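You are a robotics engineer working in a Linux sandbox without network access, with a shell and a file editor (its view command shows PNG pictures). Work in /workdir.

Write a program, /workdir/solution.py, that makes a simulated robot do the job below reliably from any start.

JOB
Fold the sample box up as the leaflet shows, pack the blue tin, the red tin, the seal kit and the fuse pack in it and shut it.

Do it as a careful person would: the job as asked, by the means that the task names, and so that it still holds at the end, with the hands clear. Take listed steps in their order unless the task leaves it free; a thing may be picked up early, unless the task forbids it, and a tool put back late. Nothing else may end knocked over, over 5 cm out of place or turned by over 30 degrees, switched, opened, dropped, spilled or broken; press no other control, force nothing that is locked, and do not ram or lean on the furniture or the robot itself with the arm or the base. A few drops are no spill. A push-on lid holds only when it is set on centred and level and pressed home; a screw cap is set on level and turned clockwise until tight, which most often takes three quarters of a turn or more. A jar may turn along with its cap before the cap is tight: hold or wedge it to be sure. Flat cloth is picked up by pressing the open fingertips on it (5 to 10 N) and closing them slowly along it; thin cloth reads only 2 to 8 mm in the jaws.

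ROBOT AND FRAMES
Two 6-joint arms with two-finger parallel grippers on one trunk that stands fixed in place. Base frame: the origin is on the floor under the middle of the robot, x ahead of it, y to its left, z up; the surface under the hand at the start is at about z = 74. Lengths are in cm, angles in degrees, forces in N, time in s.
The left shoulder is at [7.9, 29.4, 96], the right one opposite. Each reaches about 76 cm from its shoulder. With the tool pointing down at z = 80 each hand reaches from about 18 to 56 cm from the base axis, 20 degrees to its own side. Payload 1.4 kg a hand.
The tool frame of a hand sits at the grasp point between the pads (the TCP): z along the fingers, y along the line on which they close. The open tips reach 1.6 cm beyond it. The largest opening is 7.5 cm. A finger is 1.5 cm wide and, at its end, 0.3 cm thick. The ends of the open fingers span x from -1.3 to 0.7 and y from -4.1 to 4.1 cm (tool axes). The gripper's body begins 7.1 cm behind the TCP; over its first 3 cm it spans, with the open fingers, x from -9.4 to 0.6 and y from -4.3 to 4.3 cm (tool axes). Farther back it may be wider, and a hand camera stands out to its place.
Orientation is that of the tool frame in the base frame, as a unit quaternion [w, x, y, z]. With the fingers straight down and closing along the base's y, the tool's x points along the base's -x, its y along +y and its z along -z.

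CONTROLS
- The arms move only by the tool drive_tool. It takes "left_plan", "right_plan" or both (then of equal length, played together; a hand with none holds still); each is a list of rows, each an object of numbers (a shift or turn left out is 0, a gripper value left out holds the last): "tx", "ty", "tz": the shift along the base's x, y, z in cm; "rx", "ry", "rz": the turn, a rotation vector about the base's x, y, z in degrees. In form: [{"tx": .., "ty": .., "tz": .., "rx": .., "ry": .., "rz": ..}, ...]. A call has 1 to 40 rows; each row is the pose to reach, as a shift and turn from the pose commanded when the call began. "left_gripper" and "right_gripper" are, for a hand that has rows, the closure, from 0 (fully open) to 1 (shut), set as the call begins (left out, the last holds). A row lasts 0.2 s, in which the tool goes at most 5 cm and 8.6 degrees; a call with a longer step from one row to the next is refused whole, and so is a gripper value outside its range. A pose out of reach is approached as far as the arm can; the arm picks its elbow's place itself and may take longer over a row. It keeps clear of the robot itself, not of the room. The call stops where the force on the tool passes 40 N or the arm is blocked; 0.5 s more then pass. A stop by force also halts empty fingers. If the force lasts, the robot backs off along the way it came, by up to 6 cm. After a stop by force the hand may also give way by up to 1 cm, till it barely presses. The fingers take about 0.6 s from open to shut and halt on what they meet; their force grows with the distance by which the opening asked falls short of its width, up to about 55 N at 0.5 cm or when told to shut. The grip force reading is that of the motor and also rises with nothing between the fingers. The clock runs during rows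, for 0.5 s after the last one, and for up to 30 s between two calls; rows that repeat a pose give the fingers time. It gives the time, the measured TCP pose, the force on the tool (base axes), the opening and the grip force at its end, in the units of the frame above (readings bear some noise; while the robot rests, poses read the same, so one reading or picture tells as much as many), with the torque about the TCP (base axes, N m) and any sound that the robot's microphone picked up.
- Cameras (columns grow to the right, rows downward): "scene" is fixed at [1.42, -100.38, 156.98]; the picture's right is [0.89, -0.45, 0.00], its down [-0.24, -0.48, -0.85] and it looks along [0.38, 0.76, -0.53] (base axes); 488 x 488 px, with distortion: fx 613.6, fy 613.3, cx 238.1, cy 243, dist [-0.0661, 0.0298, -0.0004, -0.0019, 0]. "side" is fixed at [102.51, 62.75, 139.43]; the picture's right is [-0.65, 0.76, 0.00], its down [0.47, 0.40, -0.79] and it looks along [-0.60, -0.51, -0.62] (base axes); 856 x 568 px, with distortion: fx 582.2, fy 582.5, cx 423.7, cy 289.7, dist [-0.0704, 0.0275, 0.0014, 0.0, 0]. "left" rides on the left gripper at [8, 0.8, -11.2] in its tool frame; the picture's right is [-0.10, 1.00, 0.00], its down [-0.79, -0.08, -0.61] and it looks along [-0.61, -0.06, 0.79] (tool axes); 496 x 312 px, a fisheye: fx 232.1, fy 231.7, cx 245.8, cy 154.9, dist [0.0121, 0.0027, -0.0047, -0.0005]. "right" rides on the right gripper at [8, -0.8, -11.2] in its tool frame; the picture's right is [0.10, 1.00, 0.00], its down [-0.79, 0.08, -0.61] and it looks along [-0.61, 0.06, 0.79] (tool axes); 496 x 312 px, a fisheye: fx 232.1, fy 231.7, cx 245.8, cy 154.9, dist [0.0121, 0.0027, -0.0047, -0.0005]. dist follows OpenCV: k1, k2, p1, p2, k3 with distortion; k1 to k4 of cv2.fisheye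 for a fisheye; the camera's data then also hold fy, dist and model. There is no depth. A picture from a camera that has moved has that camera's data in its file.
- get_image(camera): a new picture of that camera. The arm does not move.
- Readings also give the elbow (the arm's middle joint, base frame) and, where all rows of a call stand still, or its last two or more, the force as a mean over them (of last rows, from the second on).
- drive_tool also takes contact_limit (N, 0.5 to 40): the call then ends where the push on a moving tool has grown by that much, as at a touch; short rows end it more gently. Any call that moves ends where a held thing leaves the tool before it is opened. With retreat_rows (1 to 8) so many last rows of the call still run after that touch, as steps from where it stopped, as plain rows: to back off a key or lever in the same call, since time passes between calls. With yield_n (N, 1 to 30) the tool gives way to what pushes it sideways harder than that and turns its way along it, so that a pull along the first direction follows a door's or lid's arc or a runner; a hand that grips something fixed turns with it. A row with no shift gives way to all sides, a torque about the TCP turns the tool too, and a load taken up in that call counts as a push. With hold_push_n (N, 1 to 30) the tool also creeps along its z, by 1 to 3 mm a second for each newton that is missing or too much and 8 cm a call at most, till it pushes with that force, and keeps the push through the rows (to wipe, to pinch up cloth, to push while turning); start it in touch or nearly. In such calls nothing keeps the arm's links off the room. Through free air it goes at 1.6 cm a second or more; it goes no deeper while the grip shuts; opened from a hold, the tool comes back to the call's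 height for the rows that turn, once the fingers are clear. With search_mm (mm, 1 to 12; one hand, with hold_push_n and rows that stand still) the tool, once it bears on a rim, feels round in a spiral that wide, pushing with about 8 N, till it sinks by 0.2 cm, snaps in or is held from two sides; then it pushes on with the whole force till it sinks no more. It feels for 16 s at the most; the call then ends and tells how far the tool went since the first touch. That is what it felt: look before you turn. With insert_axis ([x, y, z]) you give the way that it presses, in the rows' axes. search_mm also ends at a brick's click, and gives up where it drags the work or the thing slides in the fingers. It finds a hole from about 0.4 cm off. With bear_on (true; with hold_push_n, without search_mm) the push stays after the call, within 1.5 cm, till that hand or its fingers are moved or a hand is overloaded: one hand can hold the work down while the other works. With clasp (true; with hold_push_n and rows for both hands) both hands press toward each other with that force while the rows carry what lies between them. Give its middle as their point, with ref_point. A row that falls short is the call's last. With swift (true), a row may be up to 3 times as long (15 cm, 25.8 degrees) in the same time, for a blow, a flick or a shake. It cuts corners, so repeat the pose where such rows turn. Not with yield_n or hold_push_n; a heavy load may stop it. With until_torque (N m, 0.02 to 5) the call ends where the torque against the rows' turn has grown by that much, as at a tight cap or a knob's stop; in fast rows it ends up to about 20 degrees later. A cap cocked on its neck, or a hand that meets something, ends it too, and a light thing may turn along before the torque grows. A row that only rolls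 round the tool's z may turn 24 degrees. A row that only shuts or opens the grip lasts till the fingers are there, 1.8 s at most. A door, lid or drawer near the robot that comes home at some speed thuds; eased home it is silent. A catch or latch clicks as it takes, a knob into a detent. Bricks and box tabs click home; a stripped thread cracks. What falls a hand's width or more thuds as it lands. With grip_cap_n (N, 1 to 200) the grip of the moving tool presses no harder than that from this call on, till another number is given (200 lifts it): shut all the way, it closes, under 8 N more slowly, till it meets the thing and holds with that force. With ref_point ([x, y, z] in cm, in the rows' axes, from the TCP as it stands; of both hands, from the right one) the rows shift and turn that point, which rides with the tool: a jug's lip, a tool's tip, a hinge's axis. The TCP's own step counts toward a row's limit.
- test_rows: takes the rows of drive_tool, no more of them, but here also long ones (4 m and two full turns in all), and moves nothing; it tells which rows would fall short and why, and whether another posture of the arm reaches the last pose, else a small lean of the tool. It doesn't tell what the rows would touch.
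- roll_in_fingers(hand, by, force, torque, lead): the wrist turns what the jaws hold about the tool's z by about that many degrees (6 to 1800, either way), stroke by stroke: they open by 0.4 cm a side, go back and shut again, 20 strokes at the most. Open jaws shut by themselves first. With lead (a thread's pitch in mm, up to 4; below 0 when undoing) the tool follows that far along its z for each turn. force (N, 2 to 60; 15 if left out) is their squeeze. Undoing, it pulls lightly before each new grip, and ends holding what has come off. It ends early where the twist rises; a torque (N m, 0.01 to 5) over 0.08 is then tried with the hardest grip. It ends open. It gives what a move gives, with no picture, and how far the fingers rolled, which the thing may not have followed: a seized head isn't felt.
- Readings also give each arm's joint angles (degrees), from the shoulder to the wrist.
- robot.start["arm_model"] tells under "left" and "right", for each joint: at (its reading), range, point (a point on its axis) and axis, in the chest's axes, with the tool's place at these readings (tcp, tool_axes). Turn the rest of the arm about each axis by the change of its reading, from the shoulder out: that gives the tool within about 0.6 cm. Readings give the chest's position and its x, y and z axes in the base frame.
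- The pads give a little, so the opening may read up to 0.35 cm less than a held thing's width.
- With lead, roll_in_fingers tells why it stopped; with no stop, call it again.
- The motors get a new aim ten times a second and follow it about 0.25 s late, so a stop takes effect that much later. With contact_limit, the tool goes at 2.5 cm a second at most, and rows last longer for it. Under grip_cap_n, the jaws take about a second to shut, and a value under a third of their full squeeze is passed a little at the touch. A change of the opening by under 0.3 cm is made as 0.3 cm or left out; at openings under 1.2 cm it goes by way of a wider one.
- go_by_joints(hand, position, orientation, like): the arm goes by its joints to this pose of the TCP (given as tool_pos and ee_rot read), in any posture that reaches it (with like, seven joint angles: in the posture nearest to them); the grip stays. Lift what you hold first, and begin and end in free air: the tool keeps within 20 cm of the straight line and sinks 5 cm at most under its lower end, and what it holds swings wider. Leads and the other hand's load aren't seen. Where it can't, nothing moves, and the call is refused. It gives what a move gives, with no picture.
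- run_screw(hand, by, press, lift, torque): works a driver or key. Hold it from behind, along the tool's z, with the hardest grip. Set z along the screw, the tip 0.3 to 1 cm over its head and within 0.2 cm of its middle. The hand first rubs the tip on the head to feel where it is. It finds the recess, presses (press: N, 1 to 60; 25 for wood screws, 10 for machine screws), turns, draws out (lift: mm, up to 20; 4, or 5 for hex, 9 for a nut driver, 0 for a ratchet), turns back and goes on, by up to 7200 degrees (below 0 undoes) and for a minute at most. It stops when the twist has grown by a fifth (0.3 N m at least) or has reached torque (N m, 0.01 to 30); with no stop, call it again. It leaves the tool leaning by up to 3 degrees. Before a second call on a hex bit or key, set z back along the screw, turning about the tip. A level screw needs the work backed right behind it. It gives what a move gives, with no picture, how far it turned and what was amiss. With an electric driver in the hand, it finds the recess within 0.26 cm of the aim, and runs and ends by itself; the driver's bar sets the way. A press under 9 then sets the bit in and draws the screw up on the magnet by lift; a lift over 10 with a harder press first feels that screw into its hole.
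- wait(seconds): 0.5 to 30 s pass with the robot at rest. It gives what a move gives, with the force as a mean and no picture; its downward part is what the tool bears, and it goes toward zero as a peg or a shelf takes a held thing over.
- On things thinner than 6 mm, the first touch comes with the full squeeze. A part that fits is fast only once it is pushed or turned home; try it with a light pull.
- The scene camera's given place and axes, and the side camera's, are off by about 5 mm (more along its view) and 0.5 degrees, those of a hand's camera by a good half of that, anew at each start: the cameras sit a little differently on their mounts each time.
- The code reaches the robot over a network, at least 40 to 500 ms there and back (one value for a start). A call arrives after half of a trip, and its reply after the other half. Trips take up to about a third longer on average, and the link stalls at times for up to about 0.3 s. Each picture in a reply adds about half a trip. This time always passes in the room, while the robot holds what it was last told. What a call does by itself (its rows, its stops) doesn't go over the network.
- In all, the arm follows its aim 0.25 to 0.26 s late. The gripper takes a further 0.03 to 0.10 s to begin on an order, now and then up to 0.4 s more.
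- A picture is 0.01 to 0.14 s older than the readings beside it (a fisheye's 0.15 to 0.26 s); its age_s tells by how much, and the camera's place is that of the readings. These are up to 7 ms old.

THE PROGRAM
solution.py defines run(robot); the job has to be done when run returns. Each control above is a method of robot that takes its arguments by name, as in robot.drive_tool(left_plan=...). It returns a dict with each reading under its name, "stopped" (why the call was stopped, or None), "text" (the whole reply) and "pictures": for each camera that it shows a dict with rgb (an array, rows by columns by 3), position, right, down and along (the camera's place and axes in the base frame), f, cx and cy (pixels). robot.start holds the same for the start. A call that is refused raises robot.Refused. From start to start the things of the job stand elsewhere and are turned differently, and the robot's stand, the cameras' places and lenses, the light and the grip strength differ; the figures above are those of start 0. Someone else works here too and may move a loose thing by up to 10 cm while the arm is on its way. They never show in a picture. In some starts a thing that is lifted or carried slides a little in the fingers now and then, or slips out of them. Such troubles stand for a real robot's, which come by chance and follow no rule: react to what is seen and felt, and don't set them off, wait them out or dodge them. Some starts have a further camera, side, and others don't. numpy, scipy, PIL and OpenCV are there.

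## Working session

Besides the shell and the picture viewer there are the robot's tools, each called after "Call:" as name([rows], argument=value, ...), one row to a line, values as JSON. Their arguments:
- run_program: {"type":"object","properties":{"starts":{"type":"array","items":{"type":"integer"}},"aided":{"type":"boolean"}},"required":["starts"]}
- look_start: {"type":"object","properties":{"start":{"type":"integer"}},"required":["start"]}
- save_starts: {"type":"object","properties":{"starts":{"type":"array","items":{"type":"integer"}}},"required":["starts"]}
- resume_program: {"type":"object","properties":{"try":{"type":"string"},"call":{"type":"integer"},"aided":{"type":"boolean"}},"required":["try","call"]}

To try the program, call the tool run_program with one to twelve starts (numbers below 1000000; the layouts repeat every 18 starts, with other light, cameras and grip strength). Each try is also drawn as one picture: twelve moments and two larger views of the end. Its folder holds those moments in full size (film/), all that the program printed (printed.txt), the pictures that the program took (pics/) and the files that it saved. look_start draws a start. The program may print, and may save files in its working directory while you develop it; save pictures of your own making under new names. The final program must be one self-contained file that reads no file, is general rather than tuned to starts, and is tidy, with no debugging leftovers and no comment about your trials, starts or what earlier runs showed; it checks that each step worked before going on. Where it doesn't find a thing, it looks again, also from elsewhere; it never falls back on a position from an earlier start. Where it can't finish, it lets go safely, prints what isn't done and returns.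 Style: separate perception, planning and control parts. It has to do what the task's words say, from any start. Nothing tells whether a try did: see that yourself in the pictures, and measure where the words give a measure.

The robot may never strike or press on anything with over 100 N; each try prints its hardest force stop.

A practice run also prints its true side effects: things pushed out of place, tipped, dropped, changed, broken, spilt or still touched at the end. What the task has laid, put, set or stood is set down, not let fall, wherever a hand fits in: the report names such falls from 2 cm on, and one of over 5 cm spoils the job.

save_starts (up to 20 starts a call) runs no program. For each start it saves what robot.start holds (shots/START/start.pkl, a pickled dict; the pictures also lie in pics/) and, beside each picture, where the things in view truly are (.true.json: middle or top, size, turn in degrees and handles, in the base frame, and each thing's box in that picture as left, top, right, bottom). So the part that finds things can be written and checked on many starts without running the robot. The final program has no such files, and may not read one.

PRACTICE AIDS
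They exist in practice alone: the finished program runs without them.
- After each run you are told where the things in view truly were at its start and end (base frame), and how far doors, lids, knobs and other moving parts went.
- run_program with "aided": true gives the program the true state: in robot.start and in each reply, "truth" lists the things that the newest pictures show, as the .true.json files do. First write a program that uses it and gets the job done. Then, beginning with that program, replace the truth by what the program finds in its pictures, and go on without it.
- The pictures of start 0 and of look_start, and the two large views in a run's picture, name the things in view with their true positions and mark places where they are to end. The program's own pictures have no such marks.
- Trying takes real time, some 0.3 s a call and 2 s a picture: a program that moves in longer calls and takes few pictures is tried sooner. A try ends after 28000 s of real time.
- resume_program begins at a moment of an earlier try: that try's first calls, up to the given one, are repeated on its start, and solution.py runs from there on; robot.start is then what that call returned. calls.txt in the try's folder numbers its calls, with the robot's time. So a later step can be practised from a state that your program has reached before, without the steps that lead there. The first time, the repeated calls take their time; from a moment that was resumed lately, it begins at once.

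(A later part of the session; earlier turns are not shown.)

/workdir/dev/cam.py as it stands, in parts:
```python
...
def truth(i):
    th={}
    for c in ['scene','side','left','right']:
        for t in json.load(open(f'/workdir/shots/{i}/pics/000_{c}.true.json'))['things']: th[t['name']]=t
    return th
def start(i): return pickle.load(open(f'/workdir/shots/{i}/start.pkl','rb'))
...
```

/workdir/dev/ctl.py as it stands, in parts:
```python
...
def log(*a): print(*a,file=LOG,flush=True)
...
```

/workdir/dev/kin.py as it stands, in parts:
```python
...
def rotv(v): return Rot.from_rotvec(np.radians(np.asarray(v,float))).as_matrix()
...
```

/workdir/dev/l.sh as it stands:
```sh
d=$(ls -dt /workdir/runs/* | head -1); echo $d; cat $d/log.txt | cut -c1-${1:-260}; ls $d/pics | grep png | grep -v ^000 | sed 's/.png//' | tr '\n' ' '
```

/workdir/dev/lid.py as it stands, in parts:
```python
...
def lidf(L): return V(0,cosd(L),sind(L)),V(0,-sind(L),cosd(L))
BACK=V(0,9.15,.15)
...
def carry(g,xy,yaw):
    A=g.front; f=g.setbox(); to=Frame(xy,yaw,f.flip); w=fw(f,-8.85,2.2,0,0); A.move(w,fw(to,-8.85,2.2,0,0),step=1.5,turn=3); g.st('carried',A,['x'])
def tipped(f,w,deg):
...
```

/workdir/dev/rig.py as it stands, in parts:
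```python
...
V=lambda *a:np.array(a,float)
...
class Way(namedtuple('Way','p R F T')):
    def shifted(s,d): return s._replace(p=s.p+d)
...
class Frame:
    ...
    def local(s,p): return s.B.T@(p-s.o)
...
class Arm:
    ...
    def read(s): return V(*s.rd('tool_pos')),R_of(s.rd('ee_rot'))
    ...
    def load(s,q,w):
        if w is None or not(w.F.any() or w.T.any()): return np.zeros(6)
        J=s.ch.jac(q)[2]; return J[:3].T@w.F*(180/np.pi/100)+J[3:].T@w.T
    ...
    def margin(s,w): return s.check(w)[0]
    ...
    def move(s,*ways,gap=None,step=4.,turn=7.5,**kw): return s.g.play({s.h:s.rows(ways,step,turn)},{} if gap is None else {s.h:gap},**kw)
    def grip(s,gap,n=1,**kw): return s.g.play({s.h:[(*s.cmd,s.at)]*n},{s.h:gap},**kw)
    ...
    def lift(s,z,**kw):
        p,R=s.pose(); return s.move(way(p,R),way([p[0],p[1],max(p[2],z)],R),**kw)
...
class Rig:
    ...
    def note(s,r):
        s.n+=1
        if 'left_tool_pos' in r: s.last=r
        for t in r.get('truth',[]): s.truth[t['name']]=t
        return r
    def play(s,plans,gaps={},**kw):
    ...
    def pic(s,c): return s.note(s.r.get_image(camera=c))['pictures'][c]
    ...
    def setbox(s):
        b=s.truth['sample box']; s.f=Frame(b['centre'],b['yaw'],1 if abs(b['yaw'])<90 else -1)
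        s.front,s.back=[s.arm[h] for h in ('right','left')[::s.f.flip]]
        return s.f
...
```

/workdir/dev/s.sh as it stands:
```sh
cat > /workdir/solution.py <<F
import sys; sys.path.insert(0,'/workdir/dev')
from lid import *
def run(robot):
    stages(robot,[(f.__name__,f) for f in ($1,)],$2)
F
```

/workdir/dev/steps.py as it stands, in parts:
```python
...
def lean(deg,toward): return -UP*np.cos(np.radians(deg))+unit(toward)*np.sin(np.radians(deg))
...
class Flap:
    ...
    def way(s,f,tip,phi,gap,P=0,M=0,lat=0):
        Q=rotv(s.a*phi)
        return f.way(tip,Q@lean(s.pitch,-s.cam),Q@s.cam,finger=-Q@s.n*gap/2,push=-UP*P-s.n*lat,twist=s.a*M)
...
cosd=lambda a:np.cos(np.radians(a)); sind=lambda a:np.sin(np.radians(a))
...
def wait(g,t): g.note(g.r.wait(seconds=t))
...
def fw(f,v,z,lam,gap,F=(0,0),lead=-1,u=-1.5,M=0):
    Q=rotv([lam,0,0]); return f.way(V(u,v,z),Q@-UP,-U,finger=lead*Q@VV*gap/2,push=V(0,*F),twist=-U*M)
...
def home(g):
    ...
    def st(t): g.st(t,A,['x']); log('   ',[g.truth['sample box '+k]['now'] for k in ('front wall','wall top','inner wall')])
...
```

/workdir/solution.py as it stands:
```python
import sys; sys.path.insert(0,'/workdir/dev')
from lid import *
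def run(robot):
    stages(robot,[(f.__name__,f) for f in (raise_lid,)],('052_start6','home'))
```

View /tmp/w/a.png

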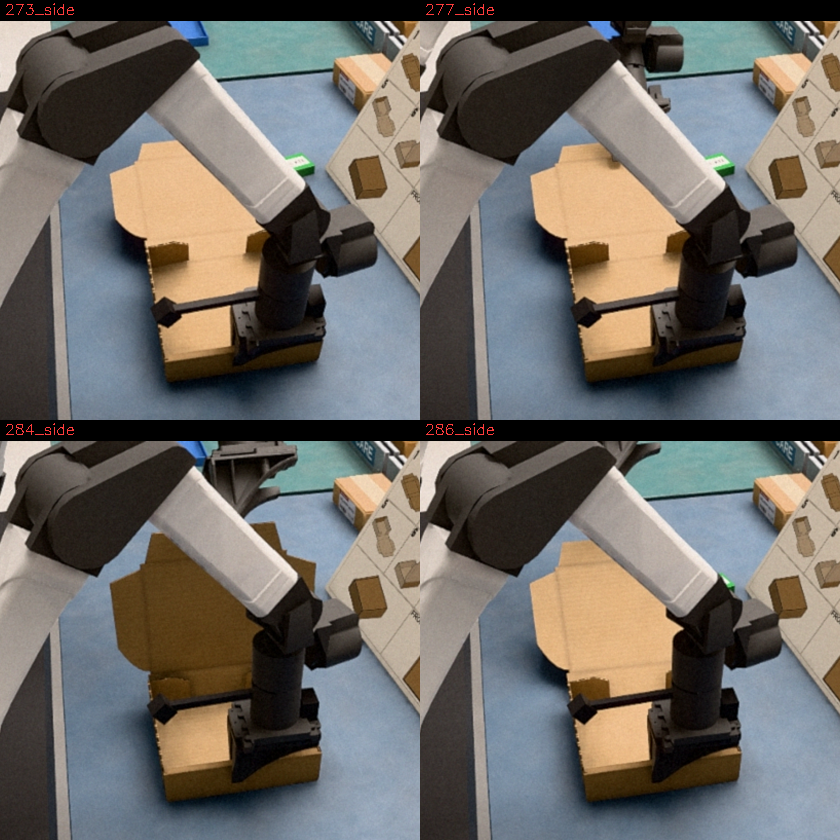

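```bash
cd /workdir/dev; cat > /tmp/w/r1.py <<'E'
import sys; sys.path.insert(0,'/workdir/dev')
from lid import *
g=pickle.load(open('/workdir/runs/052_start6/home.pkl','rb')); g.last=start(6)
def wingway(f,s,L,w,sg=-1,h=0,cone=0):
    e,m=lidf(L); n=s*U*cosd(w)+m*sind(w)
    return f.way(V(s*9.2,9.15,.15)+e*(18.6+h)+n*2.5,-e*cosd(cone)-n*sind(cone),sg*n*cosd(cone)-sg*e*sind(cone))
A=g.back
for xy,yaw in (((39,-9),0),((39,-12),10),((36,-12),0)):
    f=Frame(xy,yaw,1); print('--',xy,yaw)
    for s in (1,-1):
      for sg in (-1,1):
        for L in (35,45,60,75):
            print(s,sg,L,*[''.join('#' if A.margin(wingway(f,s,L,w,sg,0,c))>3 else '.' for w in range(0,161,10)) for c in (-20,0,20,40)])
E
cd /tmp/w; python3 r1.py
```

```text
-- (39, -9) 0
1 -1 35 ###########...... #############.... .......########.. ........#########
1 -1 45 ############..... ##############... .......########.. .........#######.
1 -1 60 #############.... ###############.. ..........######. ...........#####.
1 -1 75 ##############... ...........####.. ............####. .............####
1 1 35 ........####..... .......########## ......########### .......##########
1 1 45 ........#####.... .......########## .......########## ........#########
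1 1 60 ........######... ........######### .........######## ..........#######
1 1 75 .........####.... .........######## ............##### .............####
-1 -1 35 ........######### ......########### ......########### ......#########..
-1 -1 45 .......########## ....############# ......########### ......########...
-1 -1 60 .....############ ....############# ......########### ......#####......
-1 -1 75 ...############## ...############## ......####....... ......#..........
-1 1 35 ############..... #############.... ....#########.... .....#######.....
-1 1 45 ###########...... ###########...... ....#######...... .....####........
-1 1 60 ##########....... ##########....... ..#######........ .....##..........
-1 1 75 #########........ ########......... #######.......... .....#...........
-- (39, -12) 10
1 -1 35 #############.... ###############.. ################# .......##########
1 -1 45 ##############... ################. ....############# .........########
1 -1 60 ###############.. ################. .........######## ...........######
1 -1 75 ################. ..........####### .............#### ..............###
1 1 35 ..........####### .........######## ........######### .........########
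1 1 45 ..........####### .........######## .........######## ..........#######
1 1 60 ..........####### ..........####### ..........####### ...........######
1 1 75 ..........#####.. ...........###### ...........###### .............####
-1 -1 35 .......#######... ........######### ........######### ........#########
-1 -1 45 .......#######... .......########## .......########## ........#########
-1 -1 60 ....###########.. .....############ .......########## .......###.......
-1 -1 75 .################ ...############## ......##........# .................
-1 1 35 ########......... .....####........ ................. .................
-1 1 45 ########......... ...#####......... ................. .................
-1 1 60 #######.......... #######.......... ..####........... .................
-1 1 75 #######.......... ######........... #####............ .................
-- (36, -12) 0
1 -1 35 ###########...... ##############... .....###########. ........#########
1 -1 45 ############..... ##############... ......##########. .........########
1 -1 60 ##############... ###############.. .........#######. ...........######
1 -1 75 ###############.. ..........######. ............##### .............####
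1 1 35 ........######... .......########## .......########## .......##########
1 1 45 .........#######. ........######### ........######### .........########
1 1 60 .........#######. .........######## .........######## ..........#######
1 1 75 ..........####... ..........####### ...........###### .............####
-1 -1 35 .......########## .......########## .......########## .......##########
-1 -1 45 .....############ .......########## .......########## .......########..
-1 -1 60 ....############# .....############ .......########## .......###.......
-1 -1 75 ..############### ...############## .......###....... .................
-1 1 35 ###########...... ...########...... .....######...... .......###.......
-1 1 45 ##########....... ...#######....... ....#####........ .......#.........
-1 1 60 #########........ #########........ ..######......... .................
-1 1 75 ########......... ########......... #######.......... .................
```

```bash
cd /workdir/dev; cat >> lid.py <<'E'
def look(g,tag,cams=('scene','side','left')):
    for c in cams: g.pic(c)
    log(tag,g.truth['sample box']['centre'],g.truth['sample box']['yaw'],g.truth['sample box']['tilt'],{k[11:]:t['now'] for k,t in g.truth.items() if any(x in k for x in('lid','back wall'))})
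def now(g,k): return g.truth['sample box '+k]['now']
def wing(g,s,sg,peak,L1=None):
    A=g.back; f=g.setbox(); name=('right' if s>0 else 'left')+' lid wing'; w0=now(g,name); a,b=now(g,'back wall'),now(g,'lid'); L1=L1 or a
    def way_(w,h=0,a=a,M=0):
        e,m=lidf(a+b); n=s*U*cosd(w)+m*sind(w)
        return f.way(V(s*9.2,9.15,.15)+lidf(a)[0]*4.92+e*(13.2+h)+n*2.4,-e,sg*n+0,twist=np.cross(s*U,m)*M) if sg<0 else f.way(V(s*9.2,9.15,.15)+lidf(a)[0]*4.92+e*(13.+h)+n*3.7,-e,n,twist=np.cross(s*U,m)*M)
    A.move(way_(w0,9),gap=5 if w0<20 else 3.5); A.move(way_(w0),step=2); A.grip(0,4,grip_cap_n=50); g.st('pinch',A,['x'])
    ws=np.linspace(w0,peak,7)[1:]
    A.move(*[way_(w,0,a+(L1-a)*(w-w0)/(peak-w0),.2) for w in ws],way_(peak,0,L1,.2)); g.st('peak',A,['x']); wait(g,3); look(g,'peak',('side',))
    r=.645*(peak-13); A.move(way_((peak+r)/2,0,(a+L1)/2,.1),way_(r)); A.grip(2.5); A.move(way_(r,9)); look(g,'rest')
def wings(g):
    look(g,'start'); wing(g,1,-1,130,45); wing(g,-1,1,120)
E
sh s.sh wings "('053_start6','raise_lid')"
```

```text
(no output)
```

Call:
resume_program(try="053_start6", call=235, aided=true)

```text
start 6: the program ran to its end; ended at 506 s after 6 calls; force stops 0; side effects: sample box front is still touched; sample box inner is still touched; picture: runs/054_start6/film.png
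truly, at the start (base frame, cm): sample box middle [39.1, -6.4, 74.1], turned 10.0 degrees; blue tin middle [49.8, -34.0, 74.9], turned -15.0 degrees; sample box inside top [39.0, -6.2, 74.3], turned 10.0 degrees; red tin middle [41.3, -41.3, 74.9], turned -170.0 degrees; seal kit middle [56.4, 25.5, 74.9], turned 14.0 degrees; fuse pack middle [43.1, 35.6, 74.9], turned 116.0 degrees; sample box inner wall middle [41.9, -23.3, 74.1], turned to 0.0 degrees (shut 90.0, open 0.0); sample box back wall middle [37.1, 5.1, 74.1], turned to -0.0 degrees (shut 90.0, open 0.0); sample box lid middle [35.3, 16.0, 74.1], turned to 0.0 degrees (shut 90.0, open 0.0); sample box wall top middle [41.4, -20.6, 74.1], turned to -0.0 degrees (shut 90.0, open 0.0); sample box left lid wing middle [24.3, 14.5, 74.1], turned to 0.0 degrees (shut 90.0, open 0.0); sample box front wall middle [41.0, -17.9, 74.1], turned to -0.0 degrees (shut 90.0, open 0.0); sample box left back ear middle [25.2, 3.0, 74.1], turned to 0.0 degrees (shut 90.0, open 0.0); sample box left front ear middle [29.1, -20.0, 74.1], turned to -0.0 degrees (shut 90.0, open 0.0); sample box right lid wing middle [46.2, 18.2, 74.1], turned to 0.0 degrees (shut 90.0, open 0.0); sample box lid flap middle [33.5, 26.5, 74.1], turned to 0.0 degrees (shut 90.0, open 0.0)
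truly, at the end (base frame, cm): sample box middle [39.0, -8.9, 74.2], turned -1.0 degrees; blue tin middle [49.8, -34.0, 74.9], turned -15.0 degrees; sample box inside top [39.0, -8.7, 74.3], turned -1.0 degrees; red tin middle [41.3, -41.3, 74.9], turned -170.0 degrees; seal kit middle [56.7, 25.8, 74.9], turned 15.0 degrees; fuse pack middle [43.1, 35.6, 74.9], turned 116.0 degrees; sample box inner wall middle [38.9, -17.4, 76.8], turned to 101.5 degrees (shut 90.0, open 0.0); sample box front wall middle [38.9, -18.1, 76.6], turned to 89.6 degrees (shut 90.0, open 0.0); sample box wall top middle [38.9, -17.7, 79.1], turned to 78.9 degrees (shut 90.0, open 0.0); sample box left front ear middle [32.1, -17.6, 76.7], turned to 89.6 degrees (shut 90.0, open 0.0); sample box lid flap middle [39.4, 21.1, 86.6], turned to 1.4 degrees (shut 90.0, open 0.0); sample box left side middle [29.3, -8.8, 76.6], turned to 88.8 degrees (shut 90.0, open 0.0); sample box right side middle [48.7, -9.0, 76.6], turned to 88.8 degrees (shut 90.0, open 0.0); sample box right lid wing middle [50.4, 12.0, 81.3], turned to 0.7 degrees (shut 90.0, open 0.0); sample box lid middle [39.3, 11.9, 81.1], turned to -0.7 degrees (shut 90.0, open 0.0); sample box left back ear middle [32.2, 0.2, 76.7], turned to 85.5 degrees (shut 90.0, open 0.0)
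truly, parts that move: sample box inner wall turns from 90 (shut) to 0 (open) degrees: 0 at the start, 0 to 101.7 on the way, 101.5 at the end; sample box back wall turns from 90 (shut) to 0 (open) degrees: -0 at the start, -2.1 to -0 on the way, -2.1 at the end; sample box lid turns from 90 (shut) to 0 (open) degrees: 0 at the start, -1.6 to 14.5 on the way, -0.7 at the end; sample box wall top turns from 90 (shut) to 0 (open) degrees: -0 at the start, -0 to 79.1 on the way, 78.9 at the end; sample box left lid wing turns from 90 (shut) to 0 (open) degrees: 0 at the start, 0 to 0 on the way, 0 at the end; sample box front wall turns from 90 (shut) to 0 (open) degrees: -0 at the start, -0 to 90.5 on the way, 89.6 at the end; sample box left back ear turns from 90 (shut) to 0 (open) degrees: 0 at the start, 0 to 85.5 on the way, 85.5 at the end; sample box left front ear turns from 90 (shut) to 0 (open) degrees: -0 at the start, -0 to 90 on the way, 89.6 at the end
```

```bash
cd /workdir; sh dev/l.sh 330
```

```text
/workdir/runs/054_start6
== wings
start [39.0, -8.9, 74.2] -1.0 0 {'back wall': -2.1, 'lid': -0.7, 'left lid wing': 0.1, 'right lid wing': 0.7, 'lid flap': 1.4}
REACH left [51.86 28.72 72.84] (array([-17.69, 113.69,  13.09, 154.07,  16.05, -99.92]), array([-17.69, 113.69,  13.09, 154.07,  16.05, -99.92]), np.float64(11.650909974359106))
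  TEXT 505.1 ['left SHORT: row 4 (row 4: joint 4 at its end (1 is at the shoulder); short by 2.7 cm and 3.0 degrees)']
STOP  [39.0, -8.9, 74.2] -1.0  {front: 90, inner: 102, -bear: 86, -fear: 90, -side: 89, lid: -1, flap: 1, +wing: 1, +side: 89, wall top: 79}
288_side 289_scene 290_side 291_left 293_side 294_scene 
```

```bash
cd /workdir/dev; python3 - <<'E'
s=open('lid.py').read()
s=s.replace("def now(g,k): return g.truth['sample box '+k]['now']","""def now(g,k):
    if k=='back wall':
        t=g.truth['sample box lid']; d=g.setbox().local(V(*t['centre']))-BACK; b=t['now']
        return round(np.degrees(np.arctan2(d[2],d[1])-np.arctan2(8.65*sind(b),4.92+8.65*cosd(b))),1)
    return g.truth['sample box '+k]['now']""").replace("{k[11:]:t['now'] for k,t in g.truth.items() if any(x in k for x in('lid','back wall'))})","now(g,'back wall'),{k[11:]:t['now'] for k,t in g.truth.items() if 'lid' in k})")
open('lid.py','w').write(s)
E
```

```text
(no output)
```

Call:
resume_program(try="053_start6", call=235, aided=true)

```text
start 6: the program ran to its end; ended at 506 s after 6 calls; force stops 0; side effects: sample box front is still touched; sample box inner is still touched; picture: runs/055_start6/film.png
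truly, at the start (base frame, cm): sample box middle [39.1, -6.4, 74.1], turned 10.0 degrees; blue tin middle [49.8, -34.0, 74.9], turned -15.0 degrees; sample box inside top [39.0, -6.2, 74.3], turned 10.0 degrees; red tin middle [41.3, -41.3, 74.9], turned -170.0 degrees; seal kit middle [56.4, 25.5, 74.9], turned 14.0 degrees; fuse pack middle [43.1, 35.6, 74.9], turned 116.0 degrees; sample box inner wall middle [41.9, -23.3, 74.1], turned to 0.0 degrees (shut 90.0, open 0.0); sample box back wall middle [37.1, 5.1, 74.1], turned to -0.0 degrees (shut 90.0, open 0.0); sample box lid middle [35.3, 16.0, 74.1], turned to 0.0 degrees (shut 90.0, open 0.0); sample box wall top middle [41.4, -20.6, 74.1], turned to -0.0 degrees (shut 90.0, open 0.0); sample box left lid wing middle [24.3, 14.5, 74.1], turned to 0.0 degrees (shut 90.0, open 0.0); sample box front wall middle [41.0, -17.9, 74.1], turned to -0.0 degrees (shut 90.0, open 0.0); sample box left back ear middle [25.2, 3.0, 74.1], turned to 0.0 degrees (shut 90.0, open 0.0); sample box left front ear middle [29.1, -20.0, 74.1], turned to -0.0 degrees (shut 90.0, open 0.0); sample box right lid wing middle [46.2, 18.2, 74.1], turned to 0.0 degrees (shut 90.0, open 0.0); sample box lid flap middle [33.5, 26.5, 74.1], turned to 0.0 degrees (shut 90.0, open 0.0)
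truly, at the end (base frame, cm): sample box middle [39.0, -8.9, 74.2], turned -1.0 degrees; blue tin middle [49.8, -34.0, 74.9], turned -15.0 degrees; sample box inside top [39.0, -8.7, 74.3], turned -1.0 degrees; red tin middle [41.3, -41.3, 74.9], turned -170.0 degrees; seal kit middle [56.7, 25.8, 74.9], turned 15.0 degrees; fuse pack middle [43.1, 35.6, 74.9], turned 116.0 degrees; sample box inner wall middle [38.9, -17.4, 76.8], turned to 101.5 degrees (shut 90.0, open 0.0); sample box front wall middle [38.9, -18.1, 76.6], turned to 89.6 degrees (shut 90.0, open 0.0); sample box wall top middle [38.9, -17.7, 79.1], turned to 78.9 degrees (shut 90.0, open 0.0); sample box left front ear middle [32.1, -17.6, 76.7], turned to 89.6 degrees (shut 90.0, open 0.0); sample box lid flap middle [39.4, 21.1, 86.6], turned to 1.4 degrees (shut 90.0, open 0.0); sample box left side middle [29.3, -8.8, 76.6], turned to 88.8 degrees (shut 90.0, open 0.0); sample box right side middle [48.7, -9.0, 76.6], turned to 88.8 degrees (shut 90.0, open 0.0); sample box right lid wing middle [50.4, 12.0, 81.3], turned to 0.7 degrees (shut 90.0, open 0.0); sample box lid middle [39.3, 11.9, 81.1], turned to -0.7 degrees (shut 90.0, open 0.0); sample box left back ear middle [32.2, 0.2, 76.7], turned to 85.5 degrees (shut 90.0, open 0.0)
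truly, parts that move: sample box inner wall turns from 90 (shut) to 0 (open) degrees: 0 at the start, 0 to 101.5 on the way, 101.5 at the end; sample box back wall turns from 90 (shut) to 0 (open) degrees: -0 at the start, -0 to -0 on the way, -0 at the end; sample box lid turns from 90 (shut) to 0 (open) degrees: 0 at the start, -0.7 to 0 on the way, -0.7 at the end; sample box wall top turns from 90 (shut) to 0 (open) degrees: -0 at the start, -0 to 79 on the way, 78.9 at the end; sample box left lid wing turns from 90 (shut) to 0 (open) degrees: 0 at the start, 0 to 0 on the way, 0 at the end; sample box front wall turns from 90 (shut) to 0 (open) degrees: -0 at the start, -0 to 89.6 on the way, 89.6 at the end; sample box left back ear turns from 90 (shut) to 0 (open) degrees: 0 at the start, 0 to 85.5 on the way, 85.5 at the end; sample box left front ear turns from 90 (shut) to 0 (open) degrees: -0 at the start, -0 to 89.6 on the way, 89.6 at the end
```

```bash
cd /workdir; sh dev/l.sh 330
```

```text
/workdir/runs/055_start6
== wings
start [39.0, -8.9, 74.2] -1.0 0 31.6 {'lid': -0.7, 'left lid wing': 0.1, 'right lid wing': 0.7, 'lid flap': 1.4}
REACH left [51.79 24.63 88.98] (array([-10.78,  80.66,  13.09, 104.68,  30.27, -21.93]), array([-10.78,  80.66,  13.09, 104.68,  30.27, -21.93]), np.float64(0.5116902351993211))
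  TEXT 504.9 ['left SHORT: row 4 (row 4: joint 4 at its end (1 is at the shoulder); short by 3.2 cm and 2.0 degrees)']
STOP  [39.0, -8.9, 74.2] -1.0  {front: 90, inner: 102, -bear: 86, -fear: 90, -side: 89, lid: -1, flap: 1, +wing: 1, +side: 89, wall top: 79}
289_side 290_scene 291_side 292_left 294_side 295_scene 
```

```bash
cd /workdir/dev; python3 - <<'E'
s=open('lid.py').read()
s=s.replace("A.move(way_(w0,9),gap=5 if w0<20 else 3.5);","A.move(way_(w0,3.5,a+22),way_(w0,3.5),gap=5 if w0<20 else 3.5);").replace("A.move(way_(r,9)); look","A.move(way_(r,3.5),way_(r,4,a+25)); look")
s=s.replace("look(g,'start'); wing(g,1,-1,130,45); wing(g,-1,1,120)","carry(g,(37,-11),8); g.front.move(fw(g.setbox(),-8.85,2,0,0,(0,-12))); look(g,'start'); wing(g,1,-1,135,45); carry(g,(39,-9),-3); g.front.move(fw(g.setbox(),-8.85,2,0,0,(0,-12))); look(g,'start'); wing(g,-1,1,120)")
s=s.replace("step=1.5,turn=3); g.st('carried'","step=1.5,turn=3); g.pic('scene'); g.st('carried'")
open('lid.py','w').write(s)
E
```

```text
(no output)
```

Call:
resume_program(try="053_start6", call=235, aided=true)

```text
start 6: the program ran to its end; ended at 510 s after 9 calls; force stops 0; side effects: sample box front is still touched; sample box inner is still touched; picture: runs/056_start6/film.png
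truly, at the start (base frame, cm): sample box middle [39.1, -6.4, 74.1], turned 10.0 degrees; blue tin middle [49.8, -34.0, 74.9], turned -15.0 degrees; sample box inside top [39.0, -6.2, 74.3], turned 10.0 degrees; red tin middle [41.3, -41.3, 74.9], turned -170.0 degrees; seal kit middle [56.4, 25.5, 74.9], turned 14.0 degrees; fuse pack middle [43.1, 35.6, 74.9], turned 116.0 degrees; sample box inner wall middle [41.9, -23.3, 74.1], turned to 0.0 degrees (shut 90.0, open 0.0); sample box back wall middle [37.1, 5.1, 74.1], turned to -0.0 degrees (shut 90.0, open 0.0); sample box lid middle [35.3, 16.0, 74.1], turned to 0.0 degrees (shut 90.0, open 0.0); sample box wall top middle [41.4, -20.6, 74.1], turned to -0.0 degrees (shut 90.0, open 0.0); sample box left lid wing middle [24.3, 14.5, 74.1], turned to 0.0 degrees (shut 90.0, open 0.0); sample box front wall middle [41.0, -17.9, 74.1], turned to -0.0 degrees (shut 90.0, open 0.0); sample box left back ear middle [25.2, 3.0, 74.1], turned to 0.0 degrees (shut 90.0, open 0.0); sample box left front ear middle [29.1, -20.0, 74.1], turned to -0.0 degrees (shut 90.0, open 0.0); sample box right lid wing middle [46.2, 18.2, 74.1], turned to 0.0 degrees (shut 90.0, open 0.0); sample box lid flap middle [33.5, 26.5, 74.1], turned to 0.0 degrees (shut 90.0, open 0.0)
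truly, at the end (base frame, cm): sample box middle [37.1, -10.6, 74.1], turned 8.0 degrees; blue tin middle [49.8, -34.0, 74.9], turned -15.0 degrees; sample box inside top [37.1, -10.4, 74.3], turned 8.0 degrees; red tin middle [41.3, -41.3, 74.9], turned -170.0 degrees; seal kit middle [56.7, 25.8, 74.9], turned 15.0 degrees; fuse pack middle [43.1, 35.6, 74.9], turned 116.0 degrees; sample box inner wall middle [38.3, -19.1, 76.8], turned to 101.5 degrees (shut 90.0, open 0.0); sample box front wall middle [38.3, -19.7, 76.6], turned to 89.7 degrees (shut 90.0, open 0.0); sample box wall top middle [38.3, -19.4, 79.1], turned to 78.9 degrees (shut 90.0, open 0.0); sample box left front ear middle [31.6, -20.3, 76.7], turned to 89.6 degrees (shut 90.0, open 0.0); sample box left side middle [27.5, -11.9, 76.6], turned to 88.8 degrees (shut 90.0, open 0.0); sample box right side middle [46.8, -9.3, 76.6], turned to 88.8 degrees (shut 90.0, open 0.0); sample box right lid wing middle [45.4, 11.8, 81.2], turned to 0.7 degrees (shut 90.0, open 0.0); sample box left back ear middle [29.1, -2.6, 76.7], turned to 85.5 degrees (shut 90.0, open 0.0); sample box lid flap middle [33.2, 19.2, 86.4], turned to 1.4 degrees (shut 90.0, open 0.0); sample box lid middle [34.4, 10.1, 81.0], turned to -0.9 degrees (shut 90.0, open 0.0)
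truly, parts that move: sample box inner wall turns from 90 (shut) to 0 (open) degrees: 0 at the start, 0 to 101.5 on the way, 101.5 at the end; sample box back wall turns from 90 (shut) to 0 (open) degrees: -0 at the start, -0 to 31.1 on the way, 31 at the end; sample box lid turns from 90 (shut) to 0 (open) degrees: 0 at the start, -0.9 to 0 on the way, -0.9 at the end; sample box wall top turns from 90 (shut) to 0 (open) degrees: -0 at the start, -0 to 79 on the way, 78.9 at the end; sample box left lid wing turns from 90 (shut) to 0 (open) degrees: 0 at the start, 0 to 0 on the way, 0 at the end; sample box front wall turns from 90 (shut) to 0 (open) degrees: -0 at the start, -0 to 89.7 on the way, 89.7 at the end; sample box left back ear turns from 90 (shut) to 0 (open) degrees: 0 at the start, 0 to 85.5 on the way, 85.5 at the end; sample box left front ear turns from 90 (shut) to 0 (open) degrees: -0 at the start, -0 to 89.6 on the way, 89.6 at the end
```

```bash
cd /workdir; sh dev/l.sh 330
```

```text
/workdir/runs/056_start6
== wings
carried tip [-1.46 -9.11  2.08] err 0.3 0 F [-6. -2.  2.] gap 0.86 48 [37.1, -10.6, 74.2] 8.0  {}
start [37.1, -10.6, 74.1] 8.0 0 74.4 {'lid': 10.4, 'left lid wing': 0.1, 'right lid wing': 0.7, 'lid flap': 1.4}
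REACH left [48.72 -5.66 96.55] (array([ 38.97,  69.28,  13.09, 111.15,  99.1 ,  47.62]), array([ 38.97,  69.28,  13.09, 111.15,  99.1 ,  47.62]), np.float64(14.569910561414819))
REACH left [47.5   3.08 97.12] (array([ 27.7 ,  63.42,  13.09, 100.93,  83.63,  35.23]), array([ 27.7 ,  63.42,  13.09, 100.93,  83.63,  35.23]), np.float64(3.939325474623704))
  TEXT 508.5 ['left SHORT: row 5 (row 5: joint 4 at its end (1 is at the shoulder); short by 1.0 cm and 2.0 degrees)']
STOP  [37.1, -10.6, 74.1] 8.0  {front: 90, inner: 102, -bear: 86, -fear: 90, -side: 89, lid: -1, flap: 1, +wing: 1, +side: 89, wall top: 79}
289_side 291_scene 293_scene 294_side 295_left 297_side 298_scene 
```

```bash
cd /workdir; ls runs/056_start6/pics; cat runs/056_start6/pics/293_scene.json | head -c 600
```

```text
289_side.json
289_side.png
291_scene.json
291_scene.png
293_scene.json
293_scene.png
294_side.json
294_side.png
295_left.json
295_left.png
297_side.json
297_side.png
298_scene.json
298_scene.png
{"position": [131.85, 15.51, 178.87], "right": [-0.1811, 0.9835, 0.0], "down": [0.6845, 0.126, -0.718], "along": [-0.7061, -0.13, -0.696], "f": 561.4, "cx": 238.1, "cy": 243.0, "fy": 561.1, "dist": [-0.0661, 0.0298, -0.0004, -0.0019, 0], "model": "radial", "age_s": 0.06}
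```

```bash
cd /workdir/dev; python3 - <<'E'
s=open('rig.py').read()
s=s.replace("s.truth[t['name']]=t\n","s.truth[t['name']]=dict(t,n=s.n)\n")
open('rig.py','w').write(s)
s=open('lid.py').read()
a=s.index("def look"); b=s.index("def wing(")
s=s[:a]+'''def look(g,tag,cams=('scene','side','left','right')):
    g.fresh=g.n
    for c in cams: g.pic(c)
    log(tag,g.truth['sample box']['centre'],g.truth['sample box']['yaw'],g.truth['sample box']['tilt'],'L',now(g,'L'),{k[11:]:t['now'] for k,t in g.truth.items() if('lid' in k or 'back wall' in k)and t.get('n',0)>g.fresh})
def now(g,k):
    if k=='L':
        t=max([t for k,t in g.truth.items() if 'lid ' in k],key=lambda t:t.get('n',0)); d=g.setbox().local(V(*t['pivot']))-BACK
        return round(np.degrees(np.arctan2(d[2],d[1])),1)
    return g.truth['sample box '+k]['now']
'''+s[b:]
s=s.replace("a,b=now(g,'back wall'),now(g,'lid')","a,b=now(g,'L'),0").replace("g.pic('scene'); g.st('carried'","g.st('carried'")
open('lid.py','w').write(s)
E
```

```text
(no output)
```

Call:
resume_program(try="053_start6", call=235, aided=true)

```text
start 6: the program ran to its end; ended at 559 s after 38 calls; force stops 0; side effects: sample box front is still touched; sample box inner is still touched; picture: runs/057_start6/film.png
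truly, at the start (base frame, cm): sample box middle [39.1, -6.4, 74.1], turned 10.0 degrees; blue tin middle [49.8, -34.0, 74.9], turned -15.0 degrees; sample box inside top [39.0, -6.2, 74.3], turned 10.0 degrees; red tin middle [41.3, -41.3, 74.9], turned -170.0 degrees; seal kit middle [56.4, 25.5, 74.9], turned 14.0 degrees; fuse pack middle [43.1, 35.6, 74.9], turned 116.0 degrees; sample box inner wall middle [41.9, -23.3, 74.1], turned to 0.0 degrees (shut 90.0, open 0.0); sample box back wall middle [37.1, 5.1, 74.1], turned to -0.0 degrees (shut 90.0, open 0.0); sample box lid middle [35.3, 16.0, 74.1], turned to 0.0 degrees (shut 90.0, open 0.0); sample box wall top middle [41.4, -20.6, 74.1], turned to -0.0 degrees (shut 90.0, open 0.0); sample box left lid wing middle [24.3, 14.5, 74.1], turned to 0.0 degrees (shut 90.0, open 0.0); sample box front wall middle [41.0, -17.9, 74.1], turned to -0.0 degrees (shut 90.0, open 0.0); sample box left back ear middle [25.2, 3.0, 74.1], turned to 0.0 degrees (shut 90.0, open 0.0); sample box left front ear middle [29.1, -20.0, 74.1], turned to -0.0 degrees (shut 90.0, open 0.0); sample box right lid wing middle [46.2, 18.2, 74.1], turned to 0.0 degrees (shut 90.0, open 0.0); sample box lid flap middle [33.5, 26.5, 74.1], turned to 0.0 degrees (shut 90.0, open 0.0)
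truly, at the end (base frame, cm): sample box middle [39.9, -10.9, 74.1], turned -6.0 degrees; blue tin middle [49.8, -34.0, 74.9], turned -15.0 degrees; sample box inside top [39.9, -10.7, 74.3], turned -6.0 degrees; red tin middle [41.3, -41.3, 74.9], turned -170.0 degrees; seal kit middle [56.7, 25.8, 74.9], turned 15.0 degrees; fuse pack middle [43.1, 35.6, 74.9], turned 116.0 degrees; sample box inner wall middle [39.0, -19.3, 76.7], turned to 99.8 degrees (shut 90.0, open 0.0); sample box front wall middle [39.0, -19.9, 76.6], turned to 90.5 degrees (shut 90.0, open 0.0); sample box wall top middle [39.0, -19.6, 79.1], turned to 80.7 degrees (shut 90.0, open 0.0); sample box left front ear middle [32.3, -18.9, 76.7], turned to 90.0 degrees (shut 90.0, open 0.0); sample box left side middle [30.3, -9.8, 76.6], turned to 88.9 degrees (shut 90.0, open 0.0); sample box right side middle [49.6, -11.9, 76.6], turned to 88.9 degrees (shut 90.0, open 0.0); sample box left lid wing middle [31.2, 12.1, 79.8], turned to 0.1 degrees (shut 90.0, open 0.0); sample box left back ear middle [34.0, -1.1, 76.7], turned to 85.3 degrees (shut 90.0, open 0.0); sample box right back ear middle [47.8, -2.5, 76.7], turned to 83.9 degrees (shut 90.0, open 0.0); sample box lid flap middle [43.2, 20.4, 83.7], turned to -1.1 degrees (shut 90.0, open 0.0)
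truly, parts that move: sample box inner wall turns from 90 (shut) to 0 (open) degrees: 0 at the start, 0 to 101.5 on the way, 99.8 at the end; sample box back wall turns from 90 (shut) to 0 (open) degrees: -0 at the start, -0 to 31.1 on the way, 31 at the end; sample box lid turns from 90 (shut) to 0 (open) degrees: 0 at the start, -5.7 to 2.6 on the way, -3.3 at the end; sample box wall top turns from 90 (shut) to 0 (open) degrees: -0 at the start, -0 to 80.8 on the way, 80.7 at the end; sample box left lid wing turns from 90 (shut) to 0 (open) degrees: 0 at the start, 0 to 0.1 on the way, 0.1 at the end; sample box front wall turns from 90 (shut) to 0 (open) degrees: -0 at the start, -0 to 90.5 on the way, 90.5 at the end; sample box left back ear turns from 90 (shut) to 0 (open) degrees: 0 at the start, 0 to 85.5 on the way, 85.3 at the end; sample box left front ear turns from 90 (shut) to 0 (open) degrees: -0 at the start, -0 to 90 on the way, 90 at the end
ckpt wings 273
```

```bash
cd /workdir; sh dev/l.sh 330
```

```text
/workdir/runs/057_start6
== wings
carried tip [-1.4  -9.13  2.08] err 0.3 0 F [-6. -2.  2.] gap 0.86 48 [37.2, -10.6, 74.2] 7.0  {}
start [37.1, -10.6, 74.1] 8.0 0 L 30.4 {'back wall': 31.0, 'lid flap': 1.4}
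pinch tip [11.79 25.06  9.46] err 0.4 1 F [-2. -1. -0.] gap 0.21 58 [37.1, -10.6, 74.1] 8.0  {}
peak tip [ 7.74 21.09 14.45] err 0.5 2 F [-5. -2. -3.] gap 0.21 58 [37.1, -10.6, 74.1] 8.0  {}
peak [37.1, -10.6, 74.1] 8.0 0 L 45.0 {'lid': 2.6, 'right lid wing': 133.2, 'lid flap': -7.7}
rest [37.1, -10.6, 74.1] 8.0 0 L 31.0 {'lid': -0.4, 'right lid wing': 76.8, 'lid flap': -1.4}
carried tip [-1.61 -8.93  2.2 ] err 0.4 0 F [1. 1. 1.] gap 0.86 49 [39.1, -9.3, 74.2] -3.0  {}
start [39.1, -9.3, 74.1] -3.0 0 L 30.8 {'lid': -0.7, 'right lid wing': 76.8, 'lid flap': -1.4}
pinch tip [-13.6   27.57   8.87] err 1.5 4 F [ 2. -9. -3.] gap 0.00 43 [39.6, -11.2, 74.1] -4.0  {}
peak tip [-8.47 24.74 11.79] err 0.4 2 F [-1. -1.  1.] gap 0.00 43 [39.6, -11.1, 74.1] -4.0  {}
peak [39.6, -11.1, 74.1] -4.0 0 L 20.8 {'lid': -3.4, 'left lid wing': 0.1, 'lid flap': -1.1}
rest [39.9, -10.9, 74.1] -6.0 0 L 23.5 {'left lid wing': 0.1, 'lid flap': -1.1}
ckpt wings 273 t 556.8
289_side 292_scene 293_side 294_left 295_right 301_side 305_scene 306_side 307_left 308_right 311_scene 312_side 313_left 314_right 320_side 324_scene 325_side 326_left 327_right 
```

```bash
cd /workdir/dev; cat >> lid.py <<'E'
def shut(g,r=18.5):
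    A,H=g.back,g.front; f=g.setbox(); only=['back','lid','flap','wing']
    def w(v,z,lam=45,F=(0,0),gap=7.4):
        Q=rotv([-lam,0,0]); return f.way(V(0,v,z),Q@-UP,-U,finger=Q@VV*gap/2,push=V(0,*F))
    arc=lambda L,r:w(9.15+r*cosd(L),.15+r*sind(L),45,(-sind(L),cosd(L)))
    top=lambda p,lam,F=1.3,h=0:w(9.15+r*cosd(p)+(.15+h)*sind(p),5.07+r*sind(p)-(.15+h)*cosd(p),lam,(-F*sind(p),F*cosd(p)))
    H.grip(2.5); H.lift(84); H.move(f.way(V(0,-9.6,2),lean(50,VV),-U,finger=ZERO).shifted(V(0,-4,3)),gap=0); H.move(f.way(V(0,-9.4,2),lean(50,VV),-U))
    A.move(arc(60,31),arc(24,31),arc(22,24),gap=7.4); A.move(*[arc(L,r+4.9) for L in (40,55,70,85)],step=2); g.st('up',A,only)
    for p in (105,120,130,138,146,154,162,170,178): A.move(top(p,45),step=1.5); g.st(p,A,only)
    A.move(top(180,45,6),step=1.5); g.st('press',A,only); wait(g,5); look(g,'shut',('scene','side'))
    A.move(top(170,45,0),top(140,45,0,3),step=1); look(g,'free')
def t1(g):
    carry(g,(37,-11),8); g.front.move(fw(g.setbox(),-8.85,2,0,0,(0,-12))); look(g,'start'); wing(g,1,-1,142,45); carry(g,(36,-2),8)
E
sh s.sh t1,shut "('053_start6','raise_lid')"
```

```text
(no output)
```

Call:
resume_program(try="053_start6", call=235, aided=true)

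```text
start 6: the program ran to its end; ended at 577 s after 44 calls; force stops 0; side effects: sample box front is still touched; sample box flap is still touched; picture: runs/058_start6/film.png
truly, at the start (base frame, cm): sample box middle [39.1, -6.4, 74.1], turned 10.0 degrees; blue tin middle [49.8, -34.0, 74.9], turned -15.0 degrees; sample box inside top [39.0, -6.2, 74.3], turned 10.0 degrees; red tin middle [41.3, -41.3, 74.9], turned -170.0 degrees; seal kit middle [56.4, 25.5, 74.9], turned 14.0 degrees; fuse pack middle [43.1, 35.6, 74.9], turned 116.0 degrees; sample box inner wall middle [41.9, -23.3, 74.1], turned to 0.0 degrees (shut 90.0, open 0.0); sample box back wall middle [37.1, 5.1, 74.1], turned to -0.0 degrees (shut 90.0, open 0.0); sample box lid middle [35.3, 16.0, 74.1], turned to 0.0 degrees (shut 90.0, open 0.0); sample box wall top middle [41.4, -20.6, 74.1], turned to -0.0 degrees (shut 90.0, open 0.0); sample box left lid wing middle [24.3, 14.5, 74.1], turned to 0.0 degrees (shut 90.0, open 0.0); sample box front wall middle [41.0, -17.9, 74.1], turned to -0.0 degrees (shut 90.0, open 0.0); sample box left back ear middle [25.2, 3.0, 74.1], turned to 0.0 degrees (shut 90.0, open 0.0); sample box left front ear middle [29.1, -20.0, 74.1], turned to -0.0 degrees (shut 90.0, open 0.0); sample box right lid wing middle [46.2, 18.2, 74.1], turned to 0.0 degrees (shut 90.0, open 0.0); sample box lid flap middle [33.5, 26.5, 74.1], turned to 0.0 degrees (shut 90.0, open 0.0)
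truly, at the end (base frame, cm): sample box middle [36.4, -2.6, 74.1], turned 7.0 degrees; blue tin middle [49.8, -34.0, 74.9], turned -15.0 degrees; sample box inside top [36.4, -2.4, 74.3], turned 7.0 degrees; red tin middle [41.3, -41.3, 74.9], turned -170.0 degrees; seal kit middle [56.7, 25.8, 74.9], turned 15.0 degrees; fuse pack middle [43.1, 35.6, 74.9], turned 116.0 degrees; sample box front wall middle [37.5, -11.7, 76.6], turned to 89.5 degrees (shut 90.0, open 0.0); sample box inner wall middle [37.4, -11.0, 76.8], turned to 100.3 degrees (shut 90.0, open 0.0); sample box wall top middle [37.5, -11.4, 79.1], turned to 78.7 degrees (shut 90.0, open 0.0); sample box lid flap middle [37.1, -8.4, 90.3], turned to -1.2 degrees (shut 90.0, open 0.0); sample box right side middle [46.1, -1.4, 76.6], turned to 89.1 degrees (shut 90.0, open 0.0); sample box lid middle [36.1, 0.2, 84.1], turned to 62.0 degrees (shut 90.0, open 0.0); sample box left side middle [26.8, -3.7, 76.6], turned to 89.0 degrees (shut 90.0, open 0.0); sample box right lid wing middle [45.5, -0.1, 82.7], turned to 86.9 degrees (shut 90.0, open 0.0); sample box left lid wing middle [25.1, -1.4, 84.3], turned to -1.4 degrees (shut 90.0, open 0.0); sample box back wall middle [35.3, 6.8, 76.6], turned to 82.3 degrees (shut 90.0, open 0.0)
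truly, parts that move: sample box inner wall turns from 90 (shut) to 0 (open) degrees: 0 at the start, 0 to 101.5 on the way, 100.3 at the end; sample box back wall turns from 90 (shut) to 0 (open) degrees: -0 at the start, -0 to 82.4 on the way, 82.3 at the end; sample box lid turns from 90 (shut) to 0 (open) degrees: 0 at the start, -1.2 to 88.4 on the way, 62 at the end; sample box wall top turns from 90 (shut) to 0 (open) degrees: -0 at the start, -0 to 79 on the way, 78.7 at the end; sample box left lid wing turns from 90 (shut) to 0 (open) degrees: 0 at the start, -14.5 to 0.1 on the way, -1.4 at the end; sample box front wall turns from 90 (shut) to 0 (open) degrees: -0 at the start, -0 to 89.7 on the way, 89.5 at the end; sample box left back ear turns from 90 (shut) to 0 (open) degrees: 0 at the start, 0 to 85.5 on the way, 85.4 at the end; sample box left front ear turns from 90 (shut) to 0 (open) degrees: -0 at the start, -0 to 89.6 on the way, 89.6 at the end
ckpt t1 255
ckpt shut 279
```

```bash
cd /workdir; sh dev/l.sh 330
```

```text
/workdir/runs/058_start6
== t1
carried tip [-1.63 -9.08  2.08] err 0.2 0 F [-3. -1.  1.] gap 0.86 48 [37.2, -10.6, 74.2] 8.0  {}
start [37.2, -10.6, 74.1] 8.0 0 L 30.4 {'back wall': 31.2, 'lid flap': 1.4}
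pinch tip [11.42 25.27  9.51] err 0.4 1 F [ 0. -0. -1.] gap 0.21 58 [37.2, -10.6, 74.2] 7.0  {}
peak tip [ 7.44 21.35 14.27] err 0.5 2 F [-4. -3. -4.] gap 0.21 58 [37.1, -10.6, 74.1] 8.0  {}
peak [37.1, -10.6, 74.1] 8.0 0 L 44.1 {'lid': 3.1, 'right lid wing': 139.9, 'lid flap': -12.1}
rest [37.1, -10.6, 74.1] 8.0 0 L 30.2 {'lid': -0.6, 'right lid wing': 80.9, 'lid flap': -1.4}
carried tip [-1.55 -8.77  2.24] err 0.3 1 F [1. 2. 1.] gap 0.86 49 [36.1, -2.4, 74.3] 7.0 1 {}
ckpt t1 255 t 533.2
== shut
up tip [ 0.19  8.57 26.27] err 0.2 1 F [ 4. -2.  1.] gap 7.39 0 [36.1, -2.3, 74.4] 8.0 2 {lid: 7, flap: -1, +wing: 81}
105 tip [-0.04  1.81 25.84] err 0.3 1 F [ 5. -4.  2.] gap 7.39 0 [36.1, -2.2, 74.8] 7.0 4 {lid: 11, flap: -1, +wing: 81}
120 tip [-0.09 -2.6  24.01] err 0.3 1 F [ 7. -7.  2.] gap 7.39 0 [36.2, -2.2, 74.8] 7.0 4 {lid: 27, flap: -1, +wing: 81}
130 tip [-0.08 -5.16 22.08] err 0.3 0 F [ 4. -5.  0.] gap 7.39 0 [36.2, -2.2, 74.8] 7.0 4 {lid: 37, flap: -1, +wing: 81}
138 tip [-0.09 -7.13 20.42] err 0.4 1 F [ 3. -3. -1.] gap 7.39 0 [36.2, -2.1, 74.9] 7.0 4 {lid: 46, flap: -1, +wing: 84}
146 tip [-0.1  -8.57 18.05] err 0.4 0 F [ 1. -3.  0.] gap 7.39 0 [36.3, -2.2, 74.7] 7.0 4 {lid: 55, flap: -1, +wing: 86}
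154 tip [-0.13 -9.76 15.81] err 0.5 0 F [ 5. -6. -1.] gap 7.39 0 [36.3, -2.2, 74.7] 7.0 4 {lid: 64, flap: -1, +wing: 87}
162 tip [ -0.14 -10.61  13.32] err 0.6 1 F [ 1. -4. -2.] gap 7.39 1 [36.3, -2.2, 74.4] 7.0 2 {lid: 72, +wing: 87}
170 tip [ -0.04 -11.14  10.86] err 0.7 1 F [ 6. -6. -3.] gap 7.39 0 [36.3, -2.2, 74.4] 7.0 2 {-wing: -1, lid: 80, +wing: 87}
178 tip [ -0.23 -11.13   9.24] err 1.0 1 F [ 6. -8. -7.] gap 7.37 0 [36.5, -2.5, 74.1] 7.0  {-wing: -9, lid: 86, flap: -6, +wing: 88}
press tip [ -0.1  -11.2    8.48] err 0.9 1 F [  3.  -4. -10.] gap 7.35 0 [36.5, -2.5, 74.1] 7.0  {-wing: -14, lid: 88, flap: -13, +wing: 88}
shut [36.5, -2.5, 74.1] 7.0 0 L 149.6 {'lid': 88.4, 'left lid wing': -14.5, 'right lid wing': 87.7, 'lid flap': -12.1}
free [36.4, -2.6, 74.1] 7.0 0 L 123.1 {'back wall': 82.4, 'lid': 62.3, 'left lid wing': -1.4, 'right lid wing': 86.9, 'lid flap': -1.2}
ckpt shut 279 t 574.6
289_side 292_scene 293_side 294_left 295_right 301_side 305_scene 306_side 307_left 308_right 328_scene 329_side 331_scene 332_side 333_left 334_right 
```

```bash
cd /workdir/dev; sed -i 's/wing(g,1,-1,142,45); carry(g,(36,-2),8)/wing(g,1,-1,116,45); carry(g,(36,-2),8)/; s/A.move(top(170,45,0),top(140,45,0,3),step=1); look/A.move(top(170,45,0),top(140,45,0),top(110,45,0),step=1); look/' lid.py; cd ..
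```

```text
(no output)
```

Call:
resume_program(try="053_start6", call=235, aided=true)

```text
start 6: the program ran to its end; ended at 576 s after 44 calls; force stops 0; side effects: sample box front is still touched; sample box flap is still touched; picture: runs/059_start6/film.png
truly, at the start (base frame, cm): sample box middle [39.1, -6.4, 74.1], turned 10.0 degrees; blue tin middle [49.8, -34.0, 74.9], turned -15.0 degrees; sample box inside top [39.0, -6.2, 74.3], turned 10.0 degrees; red tin middle [41.3, -41.3, 74.9], turned -170.0 degrees; seal kit middle [56.4, 25.5, 74.9], turned 14.0 degrees; fuse pack middle [43.1, 35.6, 74.9], turned 116.0 degrees; sample box inner wall middle [41.9, -23.3, 74.1], turned to 0.0 degrees (shut 90.0, open 0.0); sample box back wall middle [37.1, 5.1, 74.1], turned to -0.0 degrees (shut 90.0, open 0.0); sample box lid middle [35.3, 16.0, 74.1], turned to 0.0 degrees (shut 90.0, open 0.0); sample box wall top middle [41.4, -20.6, 74.1], turned to -0.0 degrees (shut 90.0, open 0.0); sample box left lid wing middle [24.3, 14.5, 74.1], turned to 0.0 degrees (shut 90.0, open 0.0); sample box front wall middle [41.0, -17.9, 74.1], turned to -0.0 degrees (shut 90.0, open 0.0); sample box left back ear middle [25.2, 3.0, 74.1], turned to 0.0 degrees (shut 90.0, open 0.0); sample box left front ear middle [29.1, -20.0, 74.1], turned to -0.0 degrees (shut 90.0, open 0.0); sample box right lid wing middle [46.2, 18.2, 74.1], turned to 0.0 degrees (shut 90.0, open 0.0); sample box lid flap middle [33.5, 26.5, 74.1], turned to 0.0 degrees (shut 90.0, open 0.0)
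truly, at the end (base frame, cm): sample box middle [36.6, -2.8, 74.2], turned 8.0 degrees; blue tin middle [49.8, -34.0, 74.9], turned -15.0 degrees; sample box inside top [36.6, -2.6, 74.3], turned 8.0 degrees; red tin middle [41.3, -41.3, 74.9], turned -170.0 degrees; seal kit middle [56.7, 25.8, 74.9], turned 15.0 degrees; fuse pack middle [43.1, 35.6, 74.9], turned 116.0 degrees; sample box front wall middle [37.8, -11.9, 76.6], turned to 89.5 degrees (shut 90.0, open 0.0); sample box inner wall middle [37.7, -11.2, 76.8], turned to 100.3 degrees (shut 90.0, open 0.0); sample box wall top middle [37.8, -11.5, 79.1], turned to 78.7 degrees (shut 90.0, open 0.0); sample box lid flap middle [36.2, 0.3, 95.6], turned to -1.1 degrees (shut 90.0, open 0.0); sample box left front ear middle [31.1, -12.4, 76.7], turned to 89.6 degrees (shut 90.0, open 0.0); sample box right side middle [46.2, -1.5, 76.6], turned to 88.8 degrees (shut 90.0, open 0.0); sample box left side middle [27.0, -4.1, 76.6], turned to 88.7 degrees (shut 90.0, open 0.0); sample box lid middle [35.5, 5.0, 86.1], turned to 58.2 degrees (shut 90.0, open 0.0); sample box right lid wing middle [46.6, 6.2, 86.3], turned to 4.2 degrees (shut 90.0, open 0.0); sample box left lid wing middle [24.5, 3.4, 86.4], turned to -1.4 degrees (shut 90.0, open 0.0)
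truly, parts that move: sample box inner wall turns from 90 (shut) to 0 (open) degrees: 0 at the start, 0 to 101.5 on the way, 100.3 at the end; sample box back wall turns from 90 (shut) to 0 (open) degrees: -0 at the start, -0 to 31.2 on the way, 31.2 at the end; sample box lid turns from 90 (shut) to 0 (open) degrees: 0 at the start, -1.6 to 87.6 on the way, 58.2 at the end; sample box wall top turns from 90 (shut) to 0 (open) degrees: -0 at the start, -0 to 79 on the way, 78.7 at the end; sample box left lid wing turns from 90 (shut) to 0 (open) degrees: 0 at the start, -12.6 to 0.1 on the way, -1.4 at the end; sample box front wall turns from 90 (shut) to 0 (open) degrees: -0 at the start, -0 to 89.7 on the way, 89.5 at the end; sample box left back ear turns from 90 (shut) to 0 (open) degrees: 0 at the start, 0 to 85.5 on the way, 85.4 at the end; sample box left front ear turns from 90 (shut) to 0 (open) degrees: -0 at the start, -0 to 89.6 on the way, 89.6 at the end
ckpt t1 255
ckpt shut 279
```

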